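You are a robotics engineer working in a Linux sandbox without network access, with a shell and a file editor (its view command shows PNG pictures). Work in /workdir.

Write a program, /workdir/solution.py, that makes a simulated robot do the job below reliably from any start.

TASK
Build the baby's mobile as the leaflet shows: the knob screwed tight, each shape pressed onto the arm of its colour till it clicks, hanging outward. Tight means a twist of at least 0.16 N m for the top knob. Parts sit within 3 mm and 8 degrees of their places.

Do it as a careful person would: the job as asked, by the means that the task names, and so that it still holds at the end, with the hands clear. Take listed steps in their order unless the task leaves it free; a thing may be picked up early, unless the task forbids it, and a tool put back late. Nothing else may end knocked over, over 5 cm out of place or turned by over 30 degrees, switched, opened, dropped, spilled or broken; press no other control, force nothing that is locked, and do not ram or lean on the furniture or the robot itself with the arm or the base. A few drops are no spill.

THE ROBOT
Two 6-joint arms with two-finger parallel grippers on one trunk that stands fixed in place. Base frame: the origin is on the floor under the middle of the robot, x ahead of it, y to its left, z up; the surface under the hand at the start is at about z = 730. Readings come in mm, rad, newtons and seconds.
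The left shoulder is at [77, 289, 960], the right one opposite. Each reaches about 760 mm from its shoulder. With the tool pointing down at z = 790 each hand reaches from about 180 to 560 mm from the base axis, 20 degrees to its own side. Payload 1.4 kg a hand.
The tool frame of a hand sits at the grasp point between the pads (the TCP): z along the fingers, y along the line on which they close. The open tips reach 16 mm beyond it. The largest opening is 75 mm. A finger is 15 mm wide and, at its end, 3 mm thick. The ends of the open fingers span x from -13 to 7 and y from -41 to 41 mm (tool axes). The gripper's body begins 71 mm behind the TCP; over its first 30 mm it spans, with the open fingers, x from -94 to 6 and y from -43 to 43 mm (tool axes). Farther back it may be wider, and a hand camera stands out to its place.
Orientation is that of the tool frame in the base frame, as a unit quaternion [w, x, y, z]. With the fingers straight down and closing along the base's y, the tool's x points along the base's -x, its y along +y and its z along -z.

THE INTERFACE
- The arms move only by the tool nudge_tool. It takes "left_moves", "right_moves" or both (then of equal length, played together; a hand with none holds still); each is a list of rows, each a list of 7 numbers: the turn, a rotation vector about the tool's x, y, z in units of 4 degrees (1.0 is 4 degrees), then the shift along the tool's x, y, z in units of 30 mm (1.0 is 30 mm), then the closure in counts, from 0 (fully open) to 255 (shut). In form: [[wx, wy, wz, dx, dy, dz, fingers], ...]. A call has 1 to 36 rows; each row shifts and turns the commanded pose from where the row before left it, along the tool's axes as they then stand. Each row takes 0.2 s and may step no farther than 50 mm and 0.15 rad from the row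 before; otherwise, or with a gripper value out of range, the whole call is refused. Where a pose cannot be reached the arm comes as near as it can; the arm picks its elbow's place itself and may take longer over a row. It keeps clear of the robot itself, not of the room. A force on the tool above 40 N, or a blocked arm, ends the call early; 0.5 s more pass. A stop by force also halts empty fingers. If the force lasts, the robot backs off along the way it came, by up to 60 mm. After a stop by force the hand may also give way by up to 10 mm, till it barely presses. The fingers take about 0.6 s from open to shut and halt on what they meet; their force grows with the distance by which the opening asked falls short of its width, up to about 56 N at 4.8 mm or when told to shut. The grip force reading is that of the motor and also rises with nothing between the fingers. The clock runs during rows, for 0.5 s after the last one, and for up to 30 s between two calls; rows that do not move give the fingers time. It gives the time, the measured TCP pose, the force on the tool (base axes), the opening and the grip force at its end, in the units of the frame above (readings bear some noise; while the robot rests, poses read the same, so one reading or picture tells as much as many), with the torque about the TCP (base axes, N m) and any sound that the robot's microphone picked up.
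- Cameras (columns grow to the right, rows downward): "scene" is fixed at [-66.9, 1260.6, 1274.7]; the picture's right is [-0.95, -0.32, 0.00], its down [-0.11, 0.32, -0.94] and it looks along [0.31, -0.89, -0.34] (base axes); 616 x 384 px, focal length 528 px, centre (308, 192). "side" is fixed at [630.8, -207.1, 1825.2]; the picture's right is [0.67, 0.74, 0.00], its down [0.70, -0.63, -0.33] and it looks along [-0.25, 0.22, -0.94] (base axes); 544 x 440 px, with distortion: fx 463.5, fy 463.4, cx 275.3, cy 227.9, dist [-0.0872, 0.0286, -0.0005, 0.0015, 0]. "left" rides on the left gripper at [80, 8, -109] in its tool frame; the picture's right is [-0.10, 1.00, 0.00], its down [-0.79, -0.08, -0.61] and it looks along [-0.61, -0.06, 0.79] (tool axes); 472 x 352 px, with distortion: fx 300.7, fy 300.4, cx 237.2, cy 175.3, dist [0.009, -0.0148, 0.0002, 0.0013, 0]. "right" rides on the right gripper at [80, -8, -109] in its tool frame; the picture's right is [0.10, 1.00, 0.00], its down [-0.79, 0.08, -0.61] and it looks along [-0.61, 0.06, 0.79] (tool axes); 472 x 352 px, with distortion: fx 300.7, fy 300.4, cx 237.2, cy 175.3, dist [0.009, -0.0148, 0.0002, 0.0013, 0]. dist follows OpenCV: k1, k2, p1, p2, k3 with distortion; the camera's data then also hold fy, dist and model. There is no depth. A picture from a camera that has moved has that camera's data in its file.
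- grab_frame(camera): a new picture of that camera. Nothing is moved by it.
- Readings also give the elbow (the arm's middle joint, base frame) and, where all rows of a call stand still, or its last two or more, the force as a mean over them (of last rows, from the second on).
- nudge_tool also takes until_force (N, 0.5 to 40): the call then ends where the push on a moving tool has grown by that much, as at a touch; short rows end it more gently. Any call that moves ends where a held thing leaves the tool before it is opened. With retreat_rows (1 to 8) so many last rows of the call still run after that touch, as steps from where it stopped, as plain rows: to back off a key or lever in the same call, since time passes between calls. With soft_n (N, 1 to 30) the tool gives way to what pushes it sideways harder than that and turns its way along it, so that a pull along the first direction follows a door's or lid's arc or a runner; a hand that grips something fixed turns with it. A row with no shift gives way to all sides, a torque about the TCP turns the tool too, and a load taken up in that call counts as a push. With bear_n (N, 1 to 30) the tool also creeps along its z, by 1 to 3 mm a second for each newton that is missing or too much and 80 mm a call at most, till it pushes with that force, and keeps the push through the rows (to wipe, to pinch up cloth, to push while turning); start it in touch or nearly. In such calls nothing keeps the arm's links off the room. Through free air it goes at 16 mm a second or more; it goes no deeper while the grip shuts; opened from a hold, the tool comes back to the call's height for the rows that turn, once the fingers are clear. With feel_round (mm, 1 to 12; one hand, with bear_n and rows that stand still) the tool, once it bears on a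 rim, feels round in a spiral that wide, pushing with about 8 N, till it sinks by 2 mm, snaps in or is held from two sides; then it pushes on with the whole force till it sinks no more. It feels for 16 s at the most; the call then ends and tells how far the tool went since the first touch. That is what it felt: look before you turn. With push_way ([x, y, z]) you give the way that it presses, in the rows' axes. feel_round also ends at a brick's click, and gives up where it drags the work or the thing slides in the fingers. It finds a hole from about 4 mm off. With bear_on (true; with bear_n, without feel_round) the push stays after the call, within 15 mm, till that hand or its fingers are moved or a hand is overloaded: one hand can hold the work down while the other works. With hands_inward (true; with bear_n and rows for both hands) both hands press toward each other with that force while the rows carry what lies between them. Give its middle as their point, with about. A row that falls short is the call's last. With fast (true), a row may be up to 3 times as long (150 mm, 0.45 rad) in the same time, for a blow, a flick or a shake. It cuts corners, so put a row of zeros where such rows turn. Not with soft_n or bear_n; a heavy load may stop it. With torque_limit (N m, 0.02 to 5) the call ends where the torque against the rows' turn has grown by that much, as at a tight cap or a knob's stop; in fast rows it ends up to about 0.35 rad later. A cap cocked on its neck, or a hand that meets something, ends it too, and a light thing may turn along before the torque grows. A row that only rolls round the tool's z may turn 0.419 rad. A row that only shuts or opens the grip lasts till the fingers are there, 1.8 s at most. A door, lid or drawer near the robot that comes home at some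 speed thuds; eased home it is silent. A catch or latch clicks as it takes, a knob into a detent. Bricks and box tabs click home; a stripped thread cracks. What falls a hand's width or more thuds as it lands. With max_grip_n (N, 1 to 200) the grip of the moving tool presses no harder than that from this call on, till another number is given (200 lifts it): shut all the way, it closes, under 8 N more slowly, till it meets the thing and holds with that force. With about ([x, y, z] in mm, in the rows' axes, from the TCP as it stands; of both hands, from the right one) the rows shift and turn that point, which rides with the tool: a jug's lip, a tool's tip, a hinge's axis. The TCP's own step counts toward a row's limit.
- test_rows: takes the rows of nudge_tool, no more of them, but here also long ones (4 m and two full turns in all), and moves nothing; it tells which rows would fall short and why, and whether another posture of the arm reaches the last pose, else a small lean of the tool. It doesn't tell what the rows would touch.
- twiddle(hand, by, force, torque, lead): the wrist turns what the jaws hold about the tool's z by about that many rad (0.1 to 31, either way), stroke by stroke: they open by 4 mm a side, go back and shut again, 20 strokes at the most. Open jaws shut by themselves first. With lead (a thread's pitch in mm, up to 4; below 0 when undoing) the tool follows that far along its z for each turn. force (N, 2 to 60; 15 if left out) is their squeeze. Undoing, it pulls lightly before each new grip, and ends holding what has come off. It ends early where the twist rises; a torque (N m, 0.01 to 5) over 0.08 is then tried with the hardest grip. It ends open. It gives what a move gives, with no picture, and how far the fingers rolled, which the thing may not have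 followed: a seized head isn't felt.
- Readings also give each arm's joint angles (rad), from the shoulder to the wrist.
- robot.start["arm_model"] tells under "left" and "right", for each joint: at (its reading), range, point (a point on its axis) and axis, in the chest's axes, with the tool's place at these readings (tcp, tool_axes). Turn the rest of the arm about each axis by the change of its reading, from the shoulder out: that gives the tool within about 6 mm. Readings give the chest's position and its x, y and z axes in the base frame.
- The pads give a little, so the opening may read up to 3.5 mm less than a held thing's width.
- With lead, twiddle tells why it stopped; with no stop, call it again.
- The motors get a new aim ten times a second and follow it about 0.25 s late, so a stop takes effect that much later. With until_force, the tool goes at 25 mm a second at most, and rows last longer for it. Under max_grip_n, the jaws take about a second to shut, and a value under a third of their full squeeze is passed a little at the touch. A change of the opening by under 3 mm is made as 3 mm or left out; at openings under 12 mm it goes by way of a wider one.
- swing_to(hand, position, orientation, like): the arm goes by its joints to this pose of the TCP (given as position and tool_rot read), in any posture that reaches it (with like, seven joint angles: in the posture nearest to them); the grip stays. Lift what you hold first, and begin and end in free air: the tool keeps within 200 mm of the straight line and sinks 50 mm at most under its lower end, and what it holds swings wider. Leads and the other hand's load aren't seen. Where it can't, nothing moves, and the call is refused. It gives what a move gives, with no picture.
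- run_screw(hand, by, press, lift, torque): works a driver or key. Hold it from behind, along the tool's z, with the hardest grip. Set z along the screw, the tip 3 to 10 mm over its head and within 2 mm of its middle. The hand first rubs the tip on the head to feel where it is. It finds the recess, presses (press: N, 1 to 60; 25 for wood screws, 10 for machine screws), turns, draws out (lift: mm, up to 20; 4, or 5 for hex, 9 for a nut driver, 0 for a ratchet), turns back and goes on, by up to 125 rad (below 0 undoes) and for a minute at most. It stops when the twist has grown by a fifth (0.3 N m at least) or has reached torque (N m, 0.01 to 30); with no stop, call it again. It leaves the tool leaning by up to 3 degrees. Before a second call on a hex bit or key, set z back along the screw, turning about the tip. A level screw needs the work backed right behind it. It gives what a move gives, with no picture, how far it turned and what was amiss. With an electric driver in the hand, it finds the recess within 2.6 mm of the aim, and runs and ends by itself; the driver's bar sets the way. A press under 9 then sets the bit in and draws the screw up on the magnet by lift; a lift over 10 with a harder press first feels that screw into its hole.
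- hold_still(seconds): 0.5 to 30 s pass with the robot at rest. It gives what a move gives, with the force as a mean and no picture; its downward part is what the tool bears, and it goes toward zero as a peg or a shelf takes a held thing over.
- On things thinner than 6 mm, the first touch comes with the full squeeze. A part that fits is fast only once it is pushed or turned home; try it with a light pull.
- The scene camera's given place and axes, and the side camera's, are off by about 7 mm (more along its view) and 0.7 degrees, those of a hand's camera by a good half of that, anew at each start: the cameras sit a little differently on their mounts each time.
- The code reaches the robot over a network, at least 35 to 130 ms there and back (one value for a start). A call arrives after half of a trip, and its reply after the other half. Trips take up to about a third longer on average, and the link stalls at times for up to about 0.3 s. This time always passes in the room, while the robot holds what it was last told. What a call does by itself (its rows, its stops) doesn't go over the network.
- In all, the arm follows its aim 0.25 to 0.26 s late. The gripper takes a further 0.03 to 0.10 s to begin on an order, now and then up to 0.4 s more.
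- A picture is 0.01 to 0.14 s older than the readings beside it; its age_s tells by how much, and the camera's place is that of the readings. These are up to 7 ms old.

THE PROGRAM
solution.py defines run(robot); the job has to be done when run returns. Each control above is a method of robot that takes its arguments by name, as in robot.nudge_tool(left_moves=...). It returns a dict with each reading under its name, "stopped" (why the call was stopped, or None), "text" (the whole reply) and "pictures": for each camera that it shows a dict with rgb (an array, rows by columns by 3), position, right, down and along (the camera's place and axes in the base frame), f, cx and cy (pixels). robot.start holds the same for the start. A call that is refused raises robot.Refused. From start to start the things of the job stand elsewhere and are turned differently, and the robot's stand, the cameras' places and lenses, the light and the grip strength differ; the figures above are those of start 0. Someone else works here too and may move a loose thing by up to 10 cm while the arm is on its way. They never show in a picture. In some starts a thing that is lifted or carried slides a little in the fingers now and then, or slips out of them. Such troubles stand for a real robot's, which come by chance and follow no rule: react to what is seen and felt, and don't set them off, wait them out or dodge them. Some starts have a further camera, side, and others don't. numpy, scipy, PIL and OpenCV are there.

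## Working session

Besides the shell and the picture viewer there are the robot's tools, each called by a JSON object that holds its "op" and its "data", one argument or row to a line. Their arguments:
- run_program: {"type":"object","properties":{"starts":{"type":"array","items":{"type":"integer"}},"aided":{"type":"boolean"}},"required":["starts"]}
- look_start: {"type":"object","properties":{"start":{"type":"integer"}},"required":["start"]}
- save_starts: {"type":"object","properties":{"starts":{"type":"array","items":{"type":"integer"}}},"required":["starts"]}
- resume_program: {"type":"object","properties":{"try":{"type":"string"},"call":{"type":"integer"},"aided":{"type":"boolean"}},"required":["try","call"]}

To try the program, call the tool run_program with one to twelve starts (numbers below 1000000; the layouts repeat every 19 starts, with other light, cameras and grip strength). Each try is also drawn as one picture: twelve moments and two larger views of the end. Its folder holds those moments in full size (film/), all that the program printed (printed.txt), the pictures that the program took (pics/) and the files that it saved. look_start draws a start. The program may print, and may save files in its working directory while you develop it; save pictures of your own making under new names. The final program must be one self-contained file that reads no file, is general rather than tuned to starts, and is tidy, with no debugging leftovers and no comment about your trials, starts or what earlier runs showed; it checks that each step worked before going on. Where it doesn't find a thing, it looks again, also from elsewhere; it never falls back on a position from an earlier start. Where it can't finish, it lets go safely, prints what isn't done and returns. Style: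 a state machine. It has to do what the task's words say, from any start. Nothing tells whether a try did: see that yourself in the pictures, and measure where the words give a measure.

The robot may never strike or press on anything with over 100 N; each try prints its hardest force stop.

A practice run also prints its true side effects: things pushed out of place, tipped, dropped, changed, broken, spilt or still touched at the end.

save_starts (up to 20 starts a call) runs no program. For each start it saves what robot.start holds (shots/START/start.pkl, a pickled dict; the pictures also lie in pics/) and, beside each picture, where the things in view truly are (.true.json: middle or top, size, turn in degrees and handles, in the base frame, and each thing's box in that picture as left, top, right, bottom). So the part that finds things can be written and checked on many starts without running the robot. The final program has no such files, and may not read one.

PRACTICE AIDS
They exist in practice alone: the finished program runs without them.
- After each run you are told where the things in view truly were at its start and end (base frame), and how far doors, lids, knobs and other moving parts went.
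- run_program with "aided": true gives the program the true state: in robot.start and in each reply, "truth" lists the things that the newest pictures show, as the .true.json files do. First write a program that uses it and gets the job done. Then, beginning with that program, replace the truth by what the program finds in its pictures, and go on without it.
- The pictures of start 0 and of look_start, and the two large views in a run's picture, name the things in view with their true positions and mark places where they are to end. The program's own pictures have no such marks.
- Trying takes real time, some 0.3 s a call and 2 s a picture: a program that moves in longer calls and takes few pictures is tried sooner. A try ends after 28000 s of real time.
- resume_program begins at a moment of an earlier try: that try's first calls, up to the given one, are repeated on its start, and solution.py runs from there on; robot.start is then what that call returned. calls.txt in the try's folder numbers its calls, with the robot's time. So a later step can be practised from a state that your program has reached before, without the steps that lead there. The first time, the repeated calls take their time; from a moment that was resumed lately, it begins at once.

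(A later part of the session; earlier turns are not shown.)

```bash
cd /workdir; cat lg; ./lg 033_start1 "== SLIDE_ON mast" 170 | grep -v "look#" | head -150
```

```text
#!/bin/bash
# lg RUN [from-pattern] [width]
cut -c1-${3:-170} /workdir/runs/$1*/log.txt | grep -v 'look#' | sed 's/np.float64//g; s/array//g; s/  */ /g' | sed -n "/${2:-.}/,\$p"
[108 199s] == SLIDE_ON mast real 199 cpu 30
[108 199s] vantage [0.16 0. 2.1 1. 0.99 0.74]
[121 214s] align [-1.57 0. -0.47] [-0.01 -0.17 33.04 -0.11 -0.18 0.39] 0.36349243430040024
[122 217s] push [-1.82 -5.35 27.71 -0.84 0.28 -0. ] [-0.71 -1.82 6.24]
[123 218s] push [-4.31 -2.58 27. -0.36 0.84 0.38] [-0.6 -3.21 9.97]
[124 220s] push [-2.49 -1.37 25.23 -0.24 0.38 0.04] [ 0.09 -1.34 6.04]
[125 221s] push [-2.26 -0.23 24.18 0.09 0.4 0.13] [0.37 0.4 4.32]
[126 222s] push [-1.57 0.1 16.73 0.11 0.12 0.09] [-0.67 0.4 2.64]
[127 224s] push [-1.83 0.03 9.02 0. 0.09 0.2 ] [0.35 0.83 2.72]
[128 226s] push [-1.44 -0.13 1.34 -0.09 0.11 0.23] [0.67 1.02 3.08]
[129 227s] push [-0.77 -0.28 0.84 0.07 -0.03 0.12] [0.35 1.06 3.08]
[130 228s] push [-0.85 -0.33 0.74 0.07 -0.03 0.12] [0.52 0.93 3.25]
[130 228s] == RELEASE mast real 233 cpu 32
[135 233s] seated [-0.15 -0.24 0.29 0.05 -0.06 0.21]
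[135 233s] == CHOOSE mast real 241 cpu 33
[135 233s] == PICK disc real 242 cpu 34 left cost 0.8 w 52 seat lean 19/20
[142 245s] at grasp [ 0.17 -0.27 0.15] [-6.8 1.3 2.5]
[143 246s] gripped 49.2 52
[145 248s] lifted 49.2 [-1.3 0.41 -0.23 0.52 0.31 0.65]
[145 248s] == CARRY disc real 256 cpu 34
[148 261s] == SLIDE_ON disc real 273 cpu 35
[149 263s] vantage [ 0.47 -0.35 1.89 1.02 0.99 0.59]
[160 276s] align [0.01 0.53 0.17] [ 0.27 -0.07 39.41 -0.17 -0.06 0.04] 0.18201941843434294
[161 279s] push [-3.19 0.58 34.51 -0.03 0.87 -0.13] [-0.29 0.41 0.99]
[162 280s] push [-4.09 1.08 30.71 0.03 1.12 0.03] [ 0.2 -0.05 1.42]
[163 282s] push [-4.52 0.64 26.6 0.06 1.1 -0.12] [0.34 0.39 2.09]
[164 283s] push [-4.49 1.25 22.21 0.05 1. 0.03] [-0.1 0.27 1.54]
[164 283s] == RELEASE disc real 303 cpu 37
[169 287s] seated [-0.02 -0.12 0.2 0.25 0.57 0.14]
[169 287s] == CHOOSE disc real 309 cpu 38
[169 287s] == PICK yellow/blue arm real 310 cpu 39 left cost 1.1 w 18 seat lean 10/10
[176 301s] at grasp [ 0.44 0.49 -0.16] [-5.7 0.7 2.2]
[177 303s] gripped 16.9 17.8
[179 304s] lifted 16.9 [ 0.85 0.01 1.15 0.25 -0.51 -0.12]
[179 304s] == CARRY yellow/blue arm real 325 cpu 40
[182 316s] == SLIDE_ON yellow/blue arm real 339 cpu 41
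[182 316s] vantage [ 0.2 -0.08 1.88 1.13 0.62 0.49]
[195 331s] align [ 0.94 -1.28 1.23] [ 1.94 1. 30.52 0.21 -0.14 0.33] 0.1612311330943768
[201 336s] align [-0.26 0.23 -0.72] [-0.21 0. 31.92 0.53 0.25 0.36] 0.16232046123892704
[202 339s] push [ 3.47 -0.58 26.62 0.03 -0.69 -0. ] [ 0.05 -0.01 1.14]
[203 341s] push [ 4.23 -0.91 23.57 0.06 -0.79 0.01] [-0.07 -0.3 1.22]
[204 342s] push [ 4.21 -0.52 20.97 0.06 -0.79 0.01] [-0.25 0.42 1.41]
[205 344s] push [ 4.2 -0.37 17.38 0.06 -0.79 0.02] [-0.03 0.42 1.42]
[206 345s] push [ 4.57 -0.7 13.49 0.06 -0.79 0.02] [-0.03 0. 1.36]
[206 345s] == RELEASE yellow/blue arm real 376 cpu 44
[211 349s] seated [0.04 0.02 0.2 0.22 0.15 0.09]
[211 349s] == CHOOSE yellow/blue arm real 383 cpu 46
[211 349s] == PICK pink/teal arm real 384 cpu 47 left cost 1.1 w 32 seat lean 20/20
[220 364s] at grasp [ 0.17 -0.73 0.22] [ 0.4 -1.3 1.6]
[221 366s] gripped 30.7 32.4
[223 368s] lifted 30.7 [-0.6 0.35 -0.36 0.17 -0.09 -0.01]
[223 368s] == CARRY pink/teal arm real 399 cpu 48
[226 378s] == SLIDE_ON pink/teal arm real 413 cpu 49
[226 378s] vantage [0.21 0.02 1.92 1.02 0.54 0.31]
[238 393s] align [ 0.56 -0.52 0.33] [ 1.57 -0.59 20.73 -0.24 -0.23 -0.18] 0.139694534653174
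[242 396s] align [ 0.41 0.4 -0.03] [ 0.97 -0.04 21.62 0.01 -0.22 -0.04] 0.1322454806505531
[246 399s] align [ 0.27 -0.37 0.36] [-0.51 -0.39 21.29 -0.06 -0.28 0.26] 0.13211582116242088
[247 402s] push [ 1.07 -3.47 15.86 -0.99 -0.39 -0.04] [ 0.7 -0.57 1.53]
[248 404s] push [ 1.68 -4.63 12.06 -1.15 -0.44 -0.01] [ 1.33 -0.61 1.73]
[249 405s] push [ 1.28 -3.98 7.87 -0.99 -0.39 -0.02] [0.51 0.02 1.77]
[250 406s] push [ 1.63 -3.91 3.76 -0.99 -0.39 -0.02] [0.69 0.3 1.68]
[250 406s] == RELEASE pink/teal arm real 458 cpu 53
[255 410s] seated [-0. -0.44 -0.54 0.75 -0.04 0.04]
[255 410s] == CHOOSE pink/teal arm real 465 cpu 54
[255 410s] == PICK orange/purple arm real 466 cpu 54 left cost 1.2 w 18 seat lean 10/10
[262 423s] at grasp [ 0.75 0.16 -0.12] [-4.4 1.3 1. ]
[263 425s] gripped 16.7 17.8
[265 427s] lifted 16.7 [-0.99 0.17 0.22 0.78 0.73 -0.1 ]
[265 427s] == CARRY orange/purple arm real 480 cpu 56
[268 438s] == SLIDE_ON orange/purple arm real 496 cpu 57
[268 438s] vantage [1.61 0.01 1.78 1.07 2.49 1.3 ]
[276 452s] align [ 0.07 -0.34 -0.16] [ 0.41 -0.45 11.05 -0.23 0.27 0.21] 0.11462009732189302
[277 455s] push [-1.96 -2.17 5.63 -0.62 0.67 0.27] [ 2.01 -1.74 1.4 ]
[278 457s] push [-1.85 -1.94 2.15 -0.62 0.51 0.27] [ 1.12 -0.81 1.3 ]
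[279 458s] push [ 0.51 -0.29 -0.62 -0.04 0.11 0.07] [ 2.13 -1.76 4.68]
[279 458s] == RELEASE orange/purple arm real 528 cpu 60
[284 462s] seated [-0.04 -0.51 -0.07 0.4 -0.03 0.35]
[284 462s] == CHOOSE orange/purple arm real 540 cpu 61
[284 462s] == PICK knob real 541 cpu 62 left cost 1.0 w 29 seat lean 30/30
[292 477s] at grasp [-0.52 -0.08 -0.21] [ 4. -2.3 -0.7]
[293 479s] gripped 27.8 29.2
[295 481s] lifted 27.8 [ 0.57 -0.17 0.89 0.54 0.03 0.43]
[295 481s] == CARRY knob real 558 cpu 64
[298 494s] == START_THREAD knob real 578 cpu 65
[298 494s] vantage [ 0.3 -0.33 2.09 0.82 0.73 0.63]
[307 506s] align [ 0.02 -0.05 0.39] [-1.06 -0.44 7.48 0.27 -0.05 -0.17] 0.17304481846764713
[310 508s] align [ 0.21 -0.01 -0.19] [-0.55 -0.2 7.28 0.24 0.08 -0.51] 0.16685703712865624
[311 512s] push [-0.87 0.45 4.36 0.21 0.09 -0.4 ] [ 1.46 -1.97 5.1 ]
[312 513s] push [ 0.67 -1.59 3.78 -0.55 -0.45 -0.3 ] [ 0.79 -2.02 8.05]
[313 514s] push [ 0.83 -1.8 3.77 -0.48 -0.48 -0.16] [ 0.98 -1.34 6.09]
[320 519s] align [ 1.25 -1.84 2.12] [-0.19 1.17 5.95 0.43 0.04 -0.04] 0.158688746133854
[326 525s] align [-0.25 0.6 -0.68] [ 0.59 -0.52 8.25 0.18 -0.15 -0.03] 0.15192295262860356
[332 530s] align [ 1.16 -0.97 -0.39] [-0.11 1.41 7.89 0.13 -0.16 -0.07] 0.158870753232587
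[338 536s] align [0.65 0.07 0.07] [-0.56 0.52 7.92 0.14 -0.2 -0.24] 0.15332073973368388
[344 541s] align [-0.76 1.81 -0.98] [ 0.44 -1.95 8.6 0.01 -0.22 -0.28] 0.1497006409956704
[345 544s] push [-0.79 2.98 2.44 0.97 0.27 0.17] [ 0.61 -0.86 1.63]
[346 546s] push [-0.11 1.79 0.43 0.59 0.08 0.33] [ 0.57 -1.87 6.13]
[348 552s] == RELEASE knob real 694 cpu 74
[353 556s] seated [-0.28 -0.09 0.06 0.17 -0.49 0. ]
[353 556s] == CHOOSE knob real 704 cpu 76
[353 556s] == TURN knob real 704 cpu 76
[357 570s] vantage [ 0.24 -0.38 2.04 1. 0.72 0.35]
[361 580s] knob grip 28.6
[362 585s] stroke 22 [0.22 0.22 3.69] [-0.07, -0.05, 0.06]
[366 588s] turned 0.7727884272342322 knob [ -0.25 -0.13 204.96] foot [303.99 46.49 739.17] ('knob', [300, 50, 968], -97.0, 0) ('foot', [300, 50, 760], -90.0, 0)
[370 597s] knob grip 28.6
[371 602s] stroke 22 [ 1.32 -1.26 4.19] [-0.05, -0.07, 0.09]
[375 605s] turned -0.43494125933405314 knob [ -0.11 -0.07 204.51] foot [303.86 45.97 739.18] ('knob', [300, 50, 967], 106.0, 0) ('foot', [300, 50, 760], -90.0, 0)
[378 613s] knob grip 27.8
[379 619s] stroke 22 [ 1.62 -1.42 4.29] [-0.04, -0.05, 0.06]
[383 621s] turned 0.8131931748874877 knob [ 0.02 -0.04 204.02] foot [303.85 46.13 739.18] ('knob', [300, 50, 967], -51.0, 0) ('foot', [300, 50, 760], -90.0, 0)
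[386 629s] knob grip 28.6
[387 635s] stroke 23 [-0.67 1.18 3.09] [0.01, -0.11, 0.07]
[391 638s] turned -0.48572442781367187 knob [ -0.06 -0.03 203.43] foot [303.64 45.98 739.18] ('knob', [300, 50, 966], 146.0, 0) ('foot', [300, 50, 760], -90.0, 0)
[397 649s] knob grip 28.2
[398 655s] stroke 23 [ 1.62 -1.47 6.47] [-0.03, -0.08, 0.06]
[402 657s] turned -0.11298009922359853 knob [ -0.02 -0.04 202.86] foot [303.49 45.92 739.17] ('knob', [300, 50, 966], -20.0, 0) ('foot', [300, 50, 760], -90.0, 0)
[406 666s] knob grip 28.7
[407 672s] stroke 23 [-2.2 2.75 0.75] [-0.03, -0.12, 0.08]
[411 675s] turned 0.17585050090840326 knob [ -0.03 -0.04 202.29] foot [303.47 45.69 739.17] ('knob', [300, 50, 965], 176.0, 0) ('foot', [300, 50, 760], -90.0, 0)
[415 684s] knob grip 28.1
[416 690s] stroke 23 [-2.56 4.26 -0.23] [-0.1, -0.12, 0.08]
[420 692s] turned -0.47655973110174443 knob [ -0.03 -0.03 201.8 ] foot [303.36 45.91 739.16] ('knob', [300, 50, 965], 11.0, 0) ('foot', [300, 50, 760], -90.0, 0)
[424 702s] knob grip 28.6
[425 707s] stroke 23 [ 1.05 -1.25 5.8 ] [0.0, 0.01, 0.05]
[429 710s] turned 1.0620757181765086 knob [ -0.01 -0.03 201.17] foot [303.71 46. 739.16] ('knob', [300, 50, 964], -154.0, 0) ('foot', [300, 50, 760], -90.0, 0)
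[434 721s] knob grip 28.2
[435 726s] stroke 23 [-2.7 3.07 4.21] [-0.02, -0.04, 0.09]
[439 729s] turned -0.38220784241288186 knob [ 0. -0.03 200.48] foot [303.79 45.91 739.16] ('knob', [300, 50, 963], 41.0, 0) ('foot', [300, 50, 760], -90.0, 0)
[443 738s] knob grip 28.4
[444 744s] stroke 23 [-2.16 1.97 5. ] [-0.07, -0.04, 0.09]
[448 747s] turned 0.08522692565058065 knob [ -0.01 -0.02 199.85] foot [303.75 46.11 739.15] ('knob', [300, 50, 963], -123.0, 0) ('foot', [300, 50, 760], -90.0, 0)
[454 758s] knob grip 28.6
[455 764s] stroke 23 [-2.88 3.29 1.67] [-0.05, -0.09, 0.05]
[459 767s] turned -0.46603515330605205 knob [ -0.02 -0.03 199.37] foot [304.04 46.07 739.15] ('knob', [300, 50, 962], 72.0, 0) ('foot', [300, 50, 760], -90.0, 0)
[462 775s] knob grip 28.1
[463 781s] stroke 23 [-2.21 2.72 2.3 ] [-0.08, -0.03, 0.08]
[467 784s] turned 0.3902936614199035 knob [ -0.02 -0.01 198.76] foot [303.71 45.92 739.14] ('knob', [300, 50, 962], -93.0, 0) ('foot', [300, 50, 760], -90.0, 0)
[470 792s] knob grip 28.7
[471 798s] stroke 23 [ 1.66 -2.27 5.53] [-0.02, -0.14, 0.32]
[475 800s] turned 1.635558335112016 knob [ -0.01 -0.03 198.4 ] foot [304.07 45.71 739.14] ('knob', [300, 50, 961], 134.0, 0) ('foot', [300, 50, 760], -90.0, 0)
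[479 809s] knob grip 28.1
[480 815s] stroke 23 [-2.23 4.5 0.17] [-0.05, -0.09, 0.38]
[484 817s] turned 7.2083459389485895 knob [ 0. -0.02 198.42] foot [304.07 43.8 739.14] ('knob', [300, 48, 961], 126.0, 0) ('foot', [300, 48, 760], -98.0, 0)
[487 825s] knob grip 28.7
[488 832s] nudge_tool stopped in row 24 (left hand): the held thing left the tool; the commanded pose is now the measured one
[488 832s] turn (knob): the left hand was stopped: stopped in row 24 (left hand): the held thing left the tool; the commanded pose is now the measured one
[488 832s] == RECOVER knob real 1269 cpu 94
[493 838s] == CHOOSE knob real 1282 cpu 94
[493 838s] == TURN knob real 1282 cpu 94
```

View /workdir/runs/033_start1/film.png

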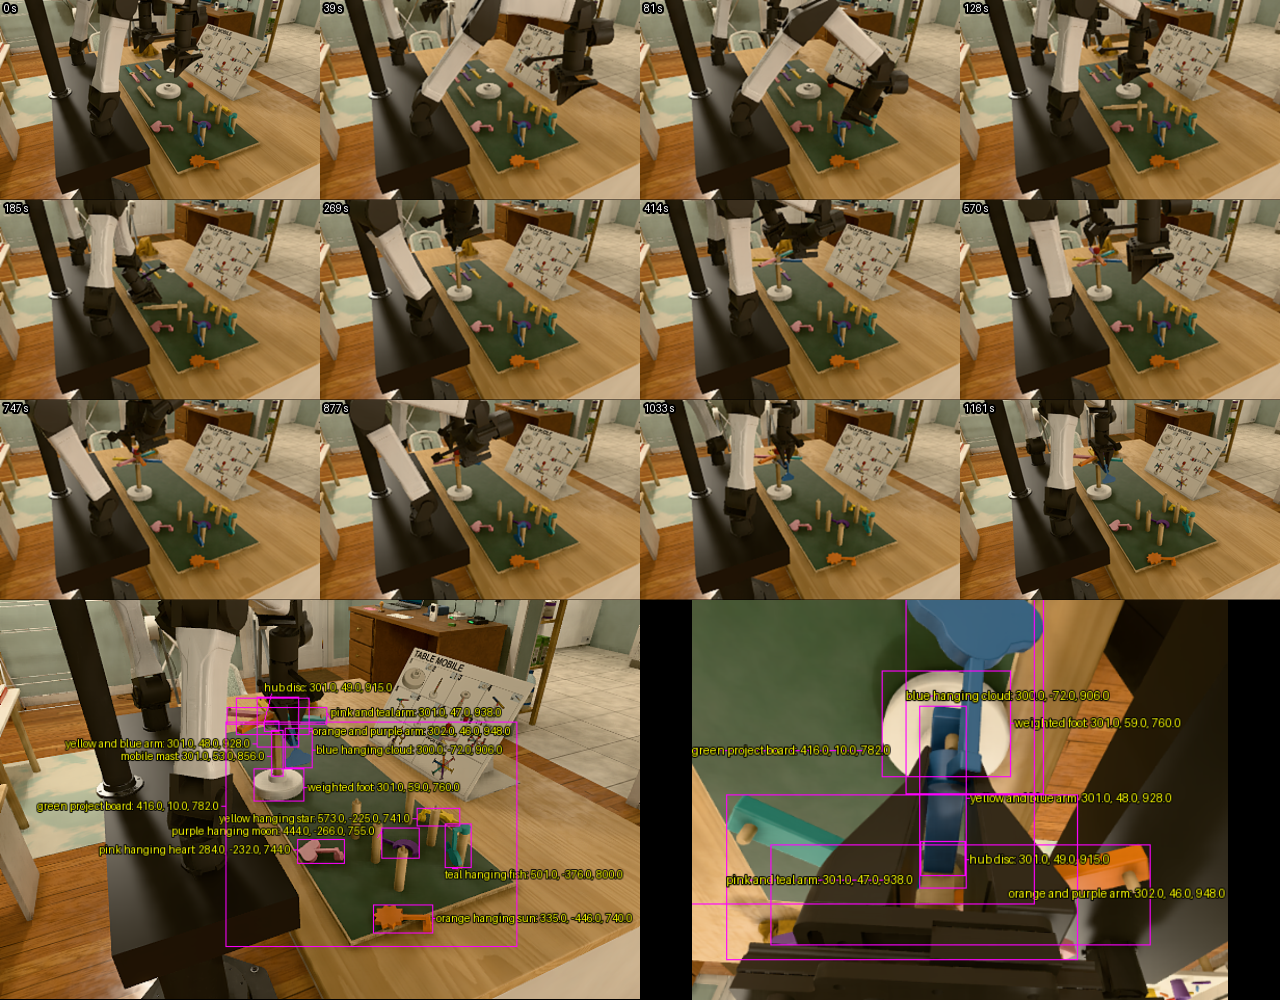

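```bash
cd /workdir; ./lg 033_start1 "493 838s. == TURN" 190 | head -90
```

```text
[493 838s] == TURN knob real 1282 cpu 94
[497 852s] vantage [ 0.03 -0.37 2.22 1.01 0.51 0.06]
[502 862s] knob grip 28.2
[503 869s] stroke 26 [-0.66 0.68 3. ] [-0.05, -0.19, 0.33]
[507 872s] turned 6.143944664518159 knob [ 0. -0.01 198.38] foot [305.51 45.97 739.19] ('knob', [301, 51, 961], 115.0, 0) ('foot', [301, 51, 760], -104.0, 0)
[513 884s] knob grip 28.1
[514 890s] stroke 25 [1.18 0.06 2.34] [0.01, -0.14, 0.11]
[518 893s] turned -0.18321013126006847 knob [ -0. -0.01 198.29] foot [305.7 45.76 739.17] ('knob', [301, 51, 961], 114.0, 0) ('foot', [301, 51, 760], -104.0, 0)
[524 904s] knob grip 28.2
[525 910s] stroke 25 [-0.4 -0.73 2.62] [0.05, -0.04, 0.34]
[529 913s] turned 49.961746713408985 knob [ 0. -0.02 198.39] foot [307.44 44.18 739.17] ('knob', [302, 48, 961], 61.0, 0) ('foot', [302, 48, 760], -153.0, 0)
[531 916s] == CHOOSE knob real 1396 cpu 101
[531 916s] == PICK cloud real 1410 cpu 115 right cost 0.7 w 18 seat lean 15/10
[539 942s] at grasp [-0.06 0.43 -0.12] [-4.6 0.7 1.5]
[540 944s] gripped 17.4 18.0
[542 946s] lifted 17.5 [-0.67 -0.25 0.05 0.64 0.13 -0.6 ]
[542 946s] == CARRY cloud real 1433 cpu 118
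[545 960s] == CLICK_ON cloud real 1461 cpu 119
[546 962s] vantage [0.03 0.16 2.03 1.19 0.37 0.23]
[555 973s] align [-0.45 -0.03 -0.52] [-0.19 0.54 14.07 0.07 -0.24 0. ] 0.12670713961604657
[556 976s] push [ 1.93 -1.65 7.96 -0.32 -0.65 -0.04] [2.71 2.11 2.55]
[557 977s] push [ 1.42 -1.64 5.1 -0.33 -0.49 -0.04] [1.81 1.76 1.31]
[558 979s] push [ 2.55 -3.09 2.11 -0.47 -0.81 -0.02] [2.98 1.45 2.14]
[559 980s] press 6 [ 2.93 -2.49 0.71 -0.56 -0.73 -0.01] [-0.4 -1.53 3.62]
[560 982s] press 8 [ 3.71 -3.1 -0.76 -0.63 -0.97 -0.01] [ 0.02 -2.01 5.79]
[561 983s] press 10 [ 6. -2.78 -3.5 -0.56 -1.35 -0.17] [ 1.71 -0.51 9.39]
[562 985s] press 12 [ 6.97 -1.9 -5.82 -0.3 -1.76 -0.17] [ 1.58 -2.33 12.56]
[563 986s] press 14 [ 7.74 -1.59 -7.51 -0.14 -1.9 -0.27] [ 0.87 -4.63 15.82]
[564 988s] press 17 [ 8.18 -1.34 -9.32 -0.15 -1.9 -0.34] [ 0.21 -5.37 20.09]
[565 990s] press 20 [ 8.57 -1.41 -11.15 0.09 -1.97 -0.28] [ 0.19 -6.4 26.16]
[566 991s] press 24 [ 8.41 -1.77 -14. -0.13 -2.22 -0.18] [ 0.51 -8.03 28.11]
[567 993s] press 28 [ 10.16 -3.05 -18.24 -0.12 -2.37 -0.17] [ 0.44 -9.12 34.48]
[567 993s] click_on (cloud): it doesn't click
[567 993s] == RECOVER cloud real 1554 cpu 122
[571 998s] == CHOOSE cloud real 1576 cpu 124
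[571 998s] == CARRY cloud real 1576 cpu 124
[574 1004s] == CLICK_ON cloud real 1585 cpu 125
[574 1004s] vantage [ 0.95 -0.4 1.72 1.19 1.56 1.21]
[585 1018s] align [-0.22 -0.23 -0.12] [ 0.4 -7.03 13.5 0.8 -1.24 -2.76] 0.7590000344224396
[591 1025s] align [-0.17 -0.53 0.03] [ 1.19 -4.24 10.79 0. 1.45 -1.17] 0.47698642405607605
[597 1031s] align [0.44 0.52 0.11] [ 0.26 -2.88 13.16 -0.97 -0.09 -2.26] 0.5061523305053256
[603 1036s] align [0.33 0.54 0.28] [ 0.85 -1.97 12.29 -0.34 0.03 -0.29] 0.43689206747700315
[608 1041s] align [0.18 0.41 0.15] [ 0.82 -1.59 12.1 -0.54 0.16 -1.27] 0.41835688052636233
[609 1044s] push [ 0.7 -2.66 8.04 -0.56 -0.25 -0.54] [-2.23 -1.09 2.5 ]
[610 1045s] push [ 1.02 -2.24 6.21 -0.71 -0.41 -0.37] [-1.8 -0.39 3.32]
[611 1046s] push [ 2.61 -2.55 4.48 -0.55 -0.9 -0.29] [0.06 0.66 6.34]
[612 1048s] push [ 3.36 -3.13 2.75 -0.71 -1.21 -0.28] [-0.74 0.34 7.35]
[613 1049s] press 6 [ 4.52 -3.92 1.06 -0.79 -1.28 -0.28] [0.3 0.13 9.45]
[614 1051s] press 8 [ 5.93 -4.98 -1.06 -0.8 -1.28 -0.44] [-0.84 -0.92 11.13]
[615 1052s] press 10 [ 5.56 -4.94 -2.21 -0.94 -1.44 -0.27] [-2.88 -3.88 12.01]
[616 1054s] press 12 [ 6.59 -5.16 -4.27 -0.87 -1.68 -0.35] [-1.77 -3.51 16.3 ]
[617 1056s] press 14 [ 7.29 -4.87 -5.73 -0.95 -1.76 -0.35] [-2.12 -4.39 20.79]
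[618 1057s] press 17 [ 7.45 -4.71 -7.05 -0.87 -1.68 -0.35] [-2.32 -6.87 24.67]
[619 1059s] press 20 [ 7.83 -4.65 -9.25 -0.87 -1.68 -0.35] [-2.73 -7.78 27.9 ]
[620 1061s] press 24 [ 7.77 -4.78 -12.47 -1.13 -1.91 -0.5 ] [-2.55 -8.95 31.1 ]
[621 1062s] nudge_tool stops so far: 1, the hardest at 41 N | stopped in row 5 (right hand): the force on the tool passed its limit at 41 N (the readings are from after the stop); the com
[621 1062s] click_on (cloud): the right hand was stopped: stopped in row 5 (right hand): the force on the tool passed its limit at 41 N (the readings are from after the stop); the commanded 
[621 1062s] == RECOVER cloud real 1743 cpu 132
[622 1063s] swing_to stops so far: 1, the hardest at 41 N
[623 1064s] nudge_tool stops so far: 1, the hardest at 41 N
[625 1068s] nudge_tool stops so far: 1, the hardest at 41 N
[626 1068s] == CHOOSE cloud real 1763 cpu 133
[626 1068s] == CARRY cloud real 1763 cpu 133
[627 1073s] nudge_tool stops so far: 1, the hardest at 41 N
[628 1074s] nudge_tool stops so far: 1, the hardest at 41 N
[629 1074s] == CLICK_ON cloud real 1771 cpu 134
[629 1074s] vantage [ 1.61 -0.08 1.94 0.95 2.55 1.53]
[630 1083s] nudge_tool stops so far: 1, the hardest at 41 N
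[632 1085s] nudge_tool stops so far: 1, the hardest at 41 N
[633 1086s] nudge_tool stops so far: 1, the hardest at 41 N
[634 1088s] nudge_tool stops so far: 1, the hardest at 41 N
[636 1088s] align [-0.17 0.15 0.22] [ 1.15 2.52 12.9 0.07 0.05 1.47] 0.11930285226074727
[637 1090s] nudge_tool stops so far: 1, the hardest at 41 N
[638 1091s] nudge_tool stops so far: 1, the hardest at 41 N
[639 1092s] nudge_tool stops so far: 1, the hardest at 41 N
[640 1093s] nudge_tool stops so far: 1, the hardest at 41 N
[642 1093s] align [-0.24 -0.54 -0.34] [-0.22 0.56 12.95 0.56 0.22 0.02] 0.11229186078734572
[643 1096s] nudge_tool stops so far: 1, the hardest at 41 N
[643 1096s] push [ 1.18 -0.85 8.24 -0.08 -0.41 0.16] [-2.21 -2.25 -0.57]
[644 1098s] nudge_tool stops so far: 1, the hardest at 41 N
[644 1098s] push [ 2.31 -2.23 5.71 -0.41 -0.57 0.11] [0.33 0.5 1.79]
[645 1099s] nudge_tool stops so far: 1, the hardest at 41 N
[645 1099s] push [ 2.29 -2.6 3.65 -0.4 -0.73 0.11] [0.16 0.21 1.52]
[646 1100s] nudge_tool stops so far: 1, the hardest at 41 N
[646 1100s] press 6 [ 0.3 -1.49 1.8 -0.42 -0.24 0.03] [-1. -1.4 1.78]
[647 1102s] nudge_tool stops so far: 1, the hardest at 41 N
[647 1102s] press 8 [ 3.62 -2.42 -0.86 -0.76 -0.86 -0.1 ] [ 0.34 -0.59 5.17]
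[648 1104s] nudge_tool stops so far: 1, the hardest at 41 N
[648 1104s] press 10 [ 5.98 -2.21 -3.76 -0.35 -1.58 -0.03] [ 2.42 -0.52 7.53]
[649 1105s] nudge_tool stops so far: 1, the hardest at 41 N
```

```bash
cd /workdir; ./lg 033_start2 "== TURN" 190 | grep -v "knob grip" | tail -n +22 | head -100
```

```text
[456 726s] turned -0.6748389401609813 knob [ 0. 0.03 200.21] foot [313.09 14.71 739.35] ('knob', [311, 11, 963], -82.0, 0) ('foot', [311, 11, 760], 149.0, 0)
[460 739s] stroke 21 [-1.78 2.59 1.67] [0.04, -0.09, 0.11]
[464 742s] turned 1.014190114426242 knob [ -0. 0.02 199.67] foot [312.95 14.69 739.35] ('knob', [311, 11, 963], 128.0, 0) ('foot', [311, 11, 760], 149.0, 0)
[469 756s] stroke 21 [-2.4 3.38 1.06] [0.01, -0.06, 0.08]
[473 758s] turned 0.298185200757473 knob [ 0.01 0. 199.02] foot [312.96 14.67 739.35] ('knob', [311, 11, 962], -21.0, 0) ('foot', [311, 11, 760], 149.0, 0)
[480 774s] stroke 21 [-0.7 1.19 5.95] [0.01, 0.02, 0.05]
[484 776s] turned 0.8570627613239026 knob [ -0. 0.01 198.58] foot [312.9 14.65 739.34] ('knob', [311, 11, 962], -170.0, 0) ('foot', [311, 11, 760], 149.0, 0)
[491 792s] stroke 21 [-2.27 2.96 1.55] [-0.07, -0.13, 0.16]
[495 794s] turned -1.2050127118798173 knob [ 0.01 -0. 198.13] foot [313.05 15.07 739.35] ('knob', [311, 11, 961], 42.0, 0) ('foot', [311, 11, 760], 148.0, 0)
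[501 809s] stroke 21 [-2.7 3.76 0.9 ] [-0.04, -0.23, 0.26]
[505 811s] turned 3.0467130137065794 knob [ 0. -0.01 197.98] foot [313.23 14.98 739.34] ('knob', [311, 11, 961], 8.0, 0) ('foot', [311, 11, 760], 148.0, 0)
[509 824s] stroke 21 [-2.23 2.22 2.36] [-0.06, -0.24, 0.27]
[513 827s] turned 0.48926322339374906 knob [ 0.01 -0.01 197.99] foot [313.49 15.11 739.33] ('knob', [311, 11, 961], 7.0, 0) ('foot', [311, 11, 760], 148.0, 0)
[519 842s] stroke 21 [-1.54 3.59 0.31] [-0.03, -0.18, 0.37]
[523 844s] turned 12.441594103332932 knob [ 0.01 0. 197.83] foot [316.51 17.12 739.34] ('knob', [315, 13, 961], -8.0, 0) ('foot', [315, 13, 760], 135.0, 0)
[529 855s] stroke 2 [-0.36 1.86 6.47] [0.01, 0.04, 0.3]
[533 857s] turned 0.1244817151095674 knob [ 0.01 0. 197.78] foot [316.63 17.23 739.33] ('knob', [315, 13, 961], -8.0, 0) ('foot', [315, 13, 760], 135.0, 0)
[538 866s] stroke 2 [ 0.5 -0.67 6.41] [-0.01, 0.03, 0.3]
[542 869s] turned 0.023694669709527716 knob [ 0.01 -0. 197.78] foot [316.92 16.88 739.33] ('knob', [315, 13, 961], -8.0, 0) ('foot', [315, 13, 760], 135.0, 0)
[546 876s] stroke 2 [-2.49 2.12 2.1 ] [0.09, 0.01, 0.32]
[550 879s] turned 0.29395038604329216 knob [ 0.01 0. 197.81] foot [317.18 16.89 739.32] ('knob', [315, 13, 961], -8.0, 0) ('foot', [315, 13, 760], 135.0, 0)
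[557 890s] stroke 2 [-3.36 4.26 3.57] [0.02, 0.05, 0.3]
[561 892s] turned 0.10854118454076911 knob [ 0.01 0. 197.8 ] foot [317.1 17.09 739.32] ('knob', [315, 13, 961], -9.0, 0) ('foot', [315, 13, 760], 135.0, 0)
[568 903s] stroke 2 [-2.02 2.32 6. ] [-0.02, 0.0, 0.31]
[572 905s] turned 0.0728659168229342 knob [ 0.01 0. 197.74] foot [317.11 17.04 739.31] ('knob', [315, 13, 961], -9.0, 0) ('foot', [315, 13, 760], 135.0, 0)
[576 913s] stroke 2 [-1.82 2.39 2.27] [0.09, 0.09, 0.32]
[580 915s] turned 0.05126371581715716 knob [ 0.01 -0. 197.8 ] foot [317.21 17.04 739.31] ('knob', [315, 13, 961], -9.0, 0) ('foot', [315, 13, 760], 135.0, 0)
[584 923s] stroke 2 [-1.22 1.45 2.38] [0.07, 0.04, 0.32]
[588 925s] turned 0.1542119685745149 knob [ 0.01 0. 197.83] foot [317.14 17.1 739.3 ] ('knob', [315, 13, 961], -10.0, 0) ('foot', [315, 13, 760], 135.0, 0)
[593 934s] stroke 2 [-3.26 3.64 1.89] [0.02, 0.0, 0.34]
[597 936s] turned 0.3373242871054458 knob [ 0. 0. 197.71] foot [317.21 17.09 739.3 ] ('knob', [315, 13, 961], -10.0, 0) ('foot', [315, 13, 760], 134.0, 0)
[602 945s] stroke 2 [-3.17 3.63 4.24] [0.01, -0.07, 0.35]
[606 947s] turned 0.10956167471391609 knob [ 0. 0. 197.76] foot [317.16 17.07 739.3 ] ('knob', [315, 13, 961], -10.0, 0) ('foot', [315, 13, 760], 134.0, 0)
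[612 957s] stroke 2 [ 2.05 -3.35 8.2 ] [0.03, -0.04, 0.33]
[616 959s] turned 0.1950536449195397 knob [ 0.01 0. 197.82] foot [317.25 17.01 739.3 ] ('knob', [315, 13, 961], -11.0, 0) ('foot', [315, 13, 760], 134.0, 0)
[621 968s] stroke 2 [-0.95 0.73 5.76] [0.08, 0.05, 0.37]
[625 970s] turned 0.06662024935712907 knob [ 0.01 0. 197.76] foot [317.29 17. 739.29] ('knob', [315, 13, 961], -11.0, 0) ('foot', [315, 13, 760], 134.0, 0)
[630 979s] stroke 2 [-2.46 2.74 3.84] [0.02, -0.02, 0.34]
[634 982s] turned 0.1292811207674447 knob [ 0. 0. 197.69] foot [317.27 17.09 739.29] ('knob', [315, 13, 961], -12.0, 0) ('foot', [315, 13, 760], 134.0, 0)
[636 984s] == CHOOSE knob real 1489 cpu 118
[636 984s] == PICK fish real 1504 cpu 132 right cost 0.9 w 18 seat lean 25/20
[645 1012s] at grasp [ 0.5 0.19 -0.98] [ 1.4 -1.4 0.8]
[646 1014s] gripped 17.3 18.0
[648 1015s] lifted 17.3 [ 0.49 -0.31 -0.34 -0.06 0.12 -0.15]
[648 1015s] == CARRY fish real 1531 cpu 135
[652 1034s] == CLICK_ON fish real 1570 cpu 138
[653 1036s] vantage [-0.01 -0.01 2.41 1.13 0.28 0.09]
[665 1050s] align [-0.05 -0.43 -0.32] [ 0.1 -0.03 13.13 -0.32 0.44 -0.14] 0.13049076154999784
[666 1053s] push [ 0.77 1.43 8.72 0.29 -0.22 -0.19] [-0.9 -0.43 1.46]
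[667 1054s] push [ 2.38 3.77 5.2 0.69 -0.53 -0.3 ] [-0.32 0.72 1.63]
[668 1056s] push [ 2.53 3.2 1.52 0.8 -0.76 -0.21] [-1.27 -1.58 0.83]
[669 1057s] press 6 [ 4.88 2.74 -2. 0.3 -1.42 0.01] [-2.23 2.06 7.08]
[670 1059s] press 8 [ 6.57 1.14 -4.54 -0.06 -1.71 0.1 ] [-4.88 1.55 11.52]
[671 1060s] press 10 [ 7.3 0.7 -7.02 -0.2 -1.69 0.49] [-7.21 0.1 17.42]
[672 1062s] press 12 [ 8.05 0.12 -9.69 -0.09 -1.92 0.58] [-8.76 -3.54 20.92]
[673 1064s] press 14 [ 8.22 0.84 -13.2 -0.07 -1.92 0.69] [-10.98 -1.7 25.98]
[674 1065s] press 17 [ 9.51 2.52 -17.31 0.32 -2.34 0.58] [-15.55 -2.5 34.69]
[675 1066s] nudge_tool stops so far: 1, the hardest at 41 N | stopped in row 3 (right hand): the force on the tool passed its limit at 41 N (the readings are from after the stop); the com
[675 1066s] click_on (fish): the right hand was stopped: stopped in row 3 (right hand): the force on the tool passed its limit at 41 N (the readings are from after the stop); the commanded p
[675 1066s] == RECOVER fish real 1646 cpu 140
[676 1067s] swing_to stops so far: 1, the hardest at 41 N
[677 1068s] nudge_tool stops so far: 1, the hardest at 41 N
[679 1072s] nudge_tool stops so far: 1, the hardest at 41 N
[680 1072s] == CHOOSE fish real 1670 cpu 142
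[680 1072s] == CARRY fish real 1670 cpu 142
[681 1076s] nudge_tool stops so far: 1, the hardest at 41 N
[682 1078s] nudge_tool stops so far: 1, the hardest at 41 N
[683 1078s] == CLICK_ON fish real 1677 cpu 143
[683 1078s] vantage [-0.03 -0.28 2.41 1.17 0.39 0.35]
[684 1082s] nudge_tool stops so far: 1, the hardest at 41 N
[686 1084s] nudge_tool stops so far: 1, the hardest at 41 N
[687 1086s] nudge_tool stops so far: 1, the hardest at 41 N
[688 1087s] nudge_tool stops so far: 1, the hardest at 41 N
[689 1088s] nudge_tool stops so far: 1, the hardest at 41 N
[690 1089s] nudge_tool stops so far: 1, the hardest at 41 N
[691 1090s] nudge_tool stops so far: 1, the hardest at 41 N
[692 1090s] nudge_tool stops so far: 1, the hardest at 41 N
[693 1092s] nudge_tool stops so far: 1, the hardest at 41 N
[694 1092s] nudge_tool stops so far: 1, the hardest at 41 N
[696 1092s] align [-1.38 0.51 -0.25] [-0.82 0.14 13.12 0.26 0.08 -0.25] 0.12803011322215824
[697 1095s] nudge_tool stops so far: 1, the hardest at 41 N
[699 1095s] align [ 0.16 -0.42 0.38] [-0.79 0.12 13.05 0.31 0.04 -0.29] 0.1251114346448862
[700 1097s] nudge_tool stops so far: 1, the hardest at 41 N
[701 1098s] nudge_tool stops so far: 1, the hardest at 41 N
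[703 1098s] align [-0.2 -0.47 -0.15] [-0.96 0.96 12.93 0.27 -0.05 -0.09] 0.12370060107778708
[704 1101s] nudge_tool stops so far: 1, the hardest at 41 N
[705 1102s] nudge_tool stops so far: 1, the hardest at 41 N
[706 1103s] nudge_tool stops so far: 1, the hardest at 41 N
[707 1104s] nudge_tool stops so far: 1, the hardest at 41 N
[709 1104s] align [0.11 0.32 0.26] [ 0.6 -0.4 13.15 0.27 0.07 -0.08] 0.11743353183297811
[710 1106s] nudge_tool stops so far: 1, the hardest at 41 N
[712 1106s] align [ 0.06 -0.5 -0.33] [ 0.17 -0.38 13.57 0.11 0.09 0.07] 0.11407198354210557
[713 1109s] nudge_tool stops so far: 1, the hardest at 41 N
[713 1109s] push [ 2.91 1.88 7.68 0.71 -0.82 0.14] [0.35 2.52 1.95]
[714 1110s] nudge_tool stops so far: 1, the hardest at 41 N
[714 1110s] push [ 4.97 2.47 4.68 0.7 -1.15 0.27] [-0.65 2.64 6.67]
[715 1112s] nudge_tool stops so far: 1, the hardest at 41 N
[715 1112s] push [ 6.29 2.15 3. 0.69 -1.39 0.37] [-1.79 1. 11.27]
[716 1113s] nudge_tool stops so far: 1, the hardest at 41 N
[716 1113s] press 6 [ 5.88 1.68 2.42 0.16 -1.67 0.27] [-5.36 0.89 15.29]
```

```bash
cd /workdir; ./lg 033_start4 "== PICK knob" 190 | head -80
```

```text
[328 498s] == PICK knob real 590 cpu 66 left cost 0.5 w 29 seat lean 20/20
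[339 514s] at grasp [-1.08 0.76 1.03] [ 8.1 -0.4 -0.1]
[340 516s] gripped 27.5 29.2
[342 518s] lifted 27.5 [-0.11 0.26 1.7 0.37 0.15 -0.36]
[342 518s] == CARRY knob real 609 cpu 67
[345 530s] == START_THREAD knob real 628 cpu 69
[345 530s] vantage [ 0.19 -0.14 1.95 1.04 0.63 0.25]
[353 540s] align [-0.11 0.49 -0.21] [-0.45 -0.6 7.03 0.02 -0.05 -0.47] 0.1552164614935948
[357 543s] align [-0.02 -0.02 0.07] [ 0.04 -0.1 7.37 0.01 -0.08 -0.62] 0.14668638877612702
[358 546s] push [ 0.42 0.66 4.18 -0.07 -0.15 -0.51] [ 2.52 -2.82 6.57]
[359 547s] push [ 0.89 -0.5 3.85 -0.47 -0.27 -0.43] [ 1.75 -2.06 9.23]
[360 548s] push [ 1.27 -1.79 3.52 -0.72 -0.39 -0.35] [ 0.64 -0.69 8.65]
[363 550s] align [ 0.33 -0.09 -0.71] [ 0.15 -0.15 8.69 -0.1 0.12 0.12] 0.14740167165391937
[364 552s] push [ 0.9 -0.39 4.56 -0.23 -0.05 0.12] [ 1.85 -2.68 7.36]
[365 554s] push [ 0.7 -1.26 4.43 -0.56 -0.11 0.07] [ 1.81 -2.01 9.08]
[366 555s] push [ 0.89 -1.59 4.42 -0.62 -0.2 0.07] [ 1.53 -1.66 9.01]
[371 558s] align [ 0.27 0.12 -0.45] [ 0.1 0.03 8.35 -0.25 0.14 0.28] 0.14794490730812285
[372 561s] push [0.58 1.76 4.88 0.16 0.13 0.35] [-1.17 1.17 3.45]
[373 562s] push [ 1.13 -0.89 4.71 -0.48 0.05 0.37] [ 0.36 -0.84 7.66]
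[374 563s] push [ 1.25 -1.08 4.71 -0.48 0.05 0.37] [ 0.22 -0.55 7.05]
[381 568s] align [-0.58 0.14 -0.39] [ 0.14 0.1 7.5 -0.06 0.22 0.26] 0.14454279691022306
[382 571s] push [-0.79 0.8 4.78 0.14 0.04 0.06] [ 2.16 -1.91 5.32]
[383 572s] push [ 0.36 -1.48 4.22 -0.48 -0.22 -0.01] [ 2.02 -2.48 8.4 ]
[384 574s] push [ 0.48 -1.54 4.21 -0.55 -0.3 -0.01] [ 1.96 -2.18 8.66]
[384 574s] start_thread (knob): it doesn't go onto its stud
[384 574s] == RECOVER knob real 718 cpu 76
[388 578s] == CHOOSE knob real 732 cpu 77
[388 578s] == CARRY knob real 732 cpu 77
[390 589s] == LAY knob real 751 cpu 82 left cost 1.8 w 29 [520. 115.] lean 19/19
[392 592s] down [-0.35 -0.77 0.32 -0. -0. -0. ] [-2. -0.2 1.8]
[395 594s] == CHOOSE knob real 757 cpu 82
[395 594s] == PICK knob real 758 cpu 82 left cost 0.4 w 29 seat lean 20/20
[402 603s] at grasp [ 0. -0.38 -1.13] [-5.3 2.9 1.3]
[403 605s] gripped 28.1 29.2
[405 607s] lifted 28.1 [-0.1 -1.59 -1.86 -0.08 0.39 -0.23]
[405 607s] == CARRY knob real 770 cpu 83
[408 618s] == START_THREAD knob real 786 cpu 85
[408 618s] vantage [ 0.37 -0.27 1.88 1.04 0.9 0.37]
[421 633s] align [-0.68 0.1 -0.14] [-0.89 -0.05 7.7 0.03 -0.03 -0.03] 0.15391461089811978
[424 635s] align [-0.02 0.58 -0.01] [-0.88 -0.13 7.67 0.07 -0.08 -0.03] 0.14160807231466616
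[428 638s] align [-0.34 -0.45 0.01] [-0.05 0.4 7.08 0.03 -0.05 0.03] 0.14162039363101636
[429 642s] push [ 0.55 3.28 2.81 0.66 -0.36 -0.22] [ 0.55 -0.51 1.63]
[430 643s] push [-0.2 3.42 -0.19 0.51 -0.16 -0.25] [ 1.79 -2.37 6.98]
[432 649s] == RELEASE knob real 846 cpu 89
[437 653s] seated [-0.08 0.01 -0.12 0.26 -0.16 -0. ]
[437 653s] == CHOOSE knob real 856 cpu 90
[437 653s] == TURN knob real 856 cpu 90
[441 667s] vantage [-0.03 -0.22 2.19 1.11 0.46 0.5 ]
[446 678s] knob grip 28.7
[447 678s] stroke 0 [-2.97 2.79 -0.1 ] [0.08, 0.0, 0.03]
[447 678s] Traceback (most recent call last):
 File "solution.py", line 2511, in run
 job.step();cks[DEV.n]=dumps(job);open('log.txt','w').write('\n'.join(DEV.lines)+'\n')
 ~~~~~~~~^^
 File "solution.py", line 1953, in step
 self.state = getattr(self, self.state.name.lower())()
 ~~~~~~~~~~~~~~~~~~~~~~~~~~~~~~~~~~~~~~^^
 File "solution.py", line 2356, in turn
 hand.line(stroke[-1], 4, free=False)
 ~~~~~~^^^^
IndexError: index -1 is out of bounds for axis 0 with size 0
```

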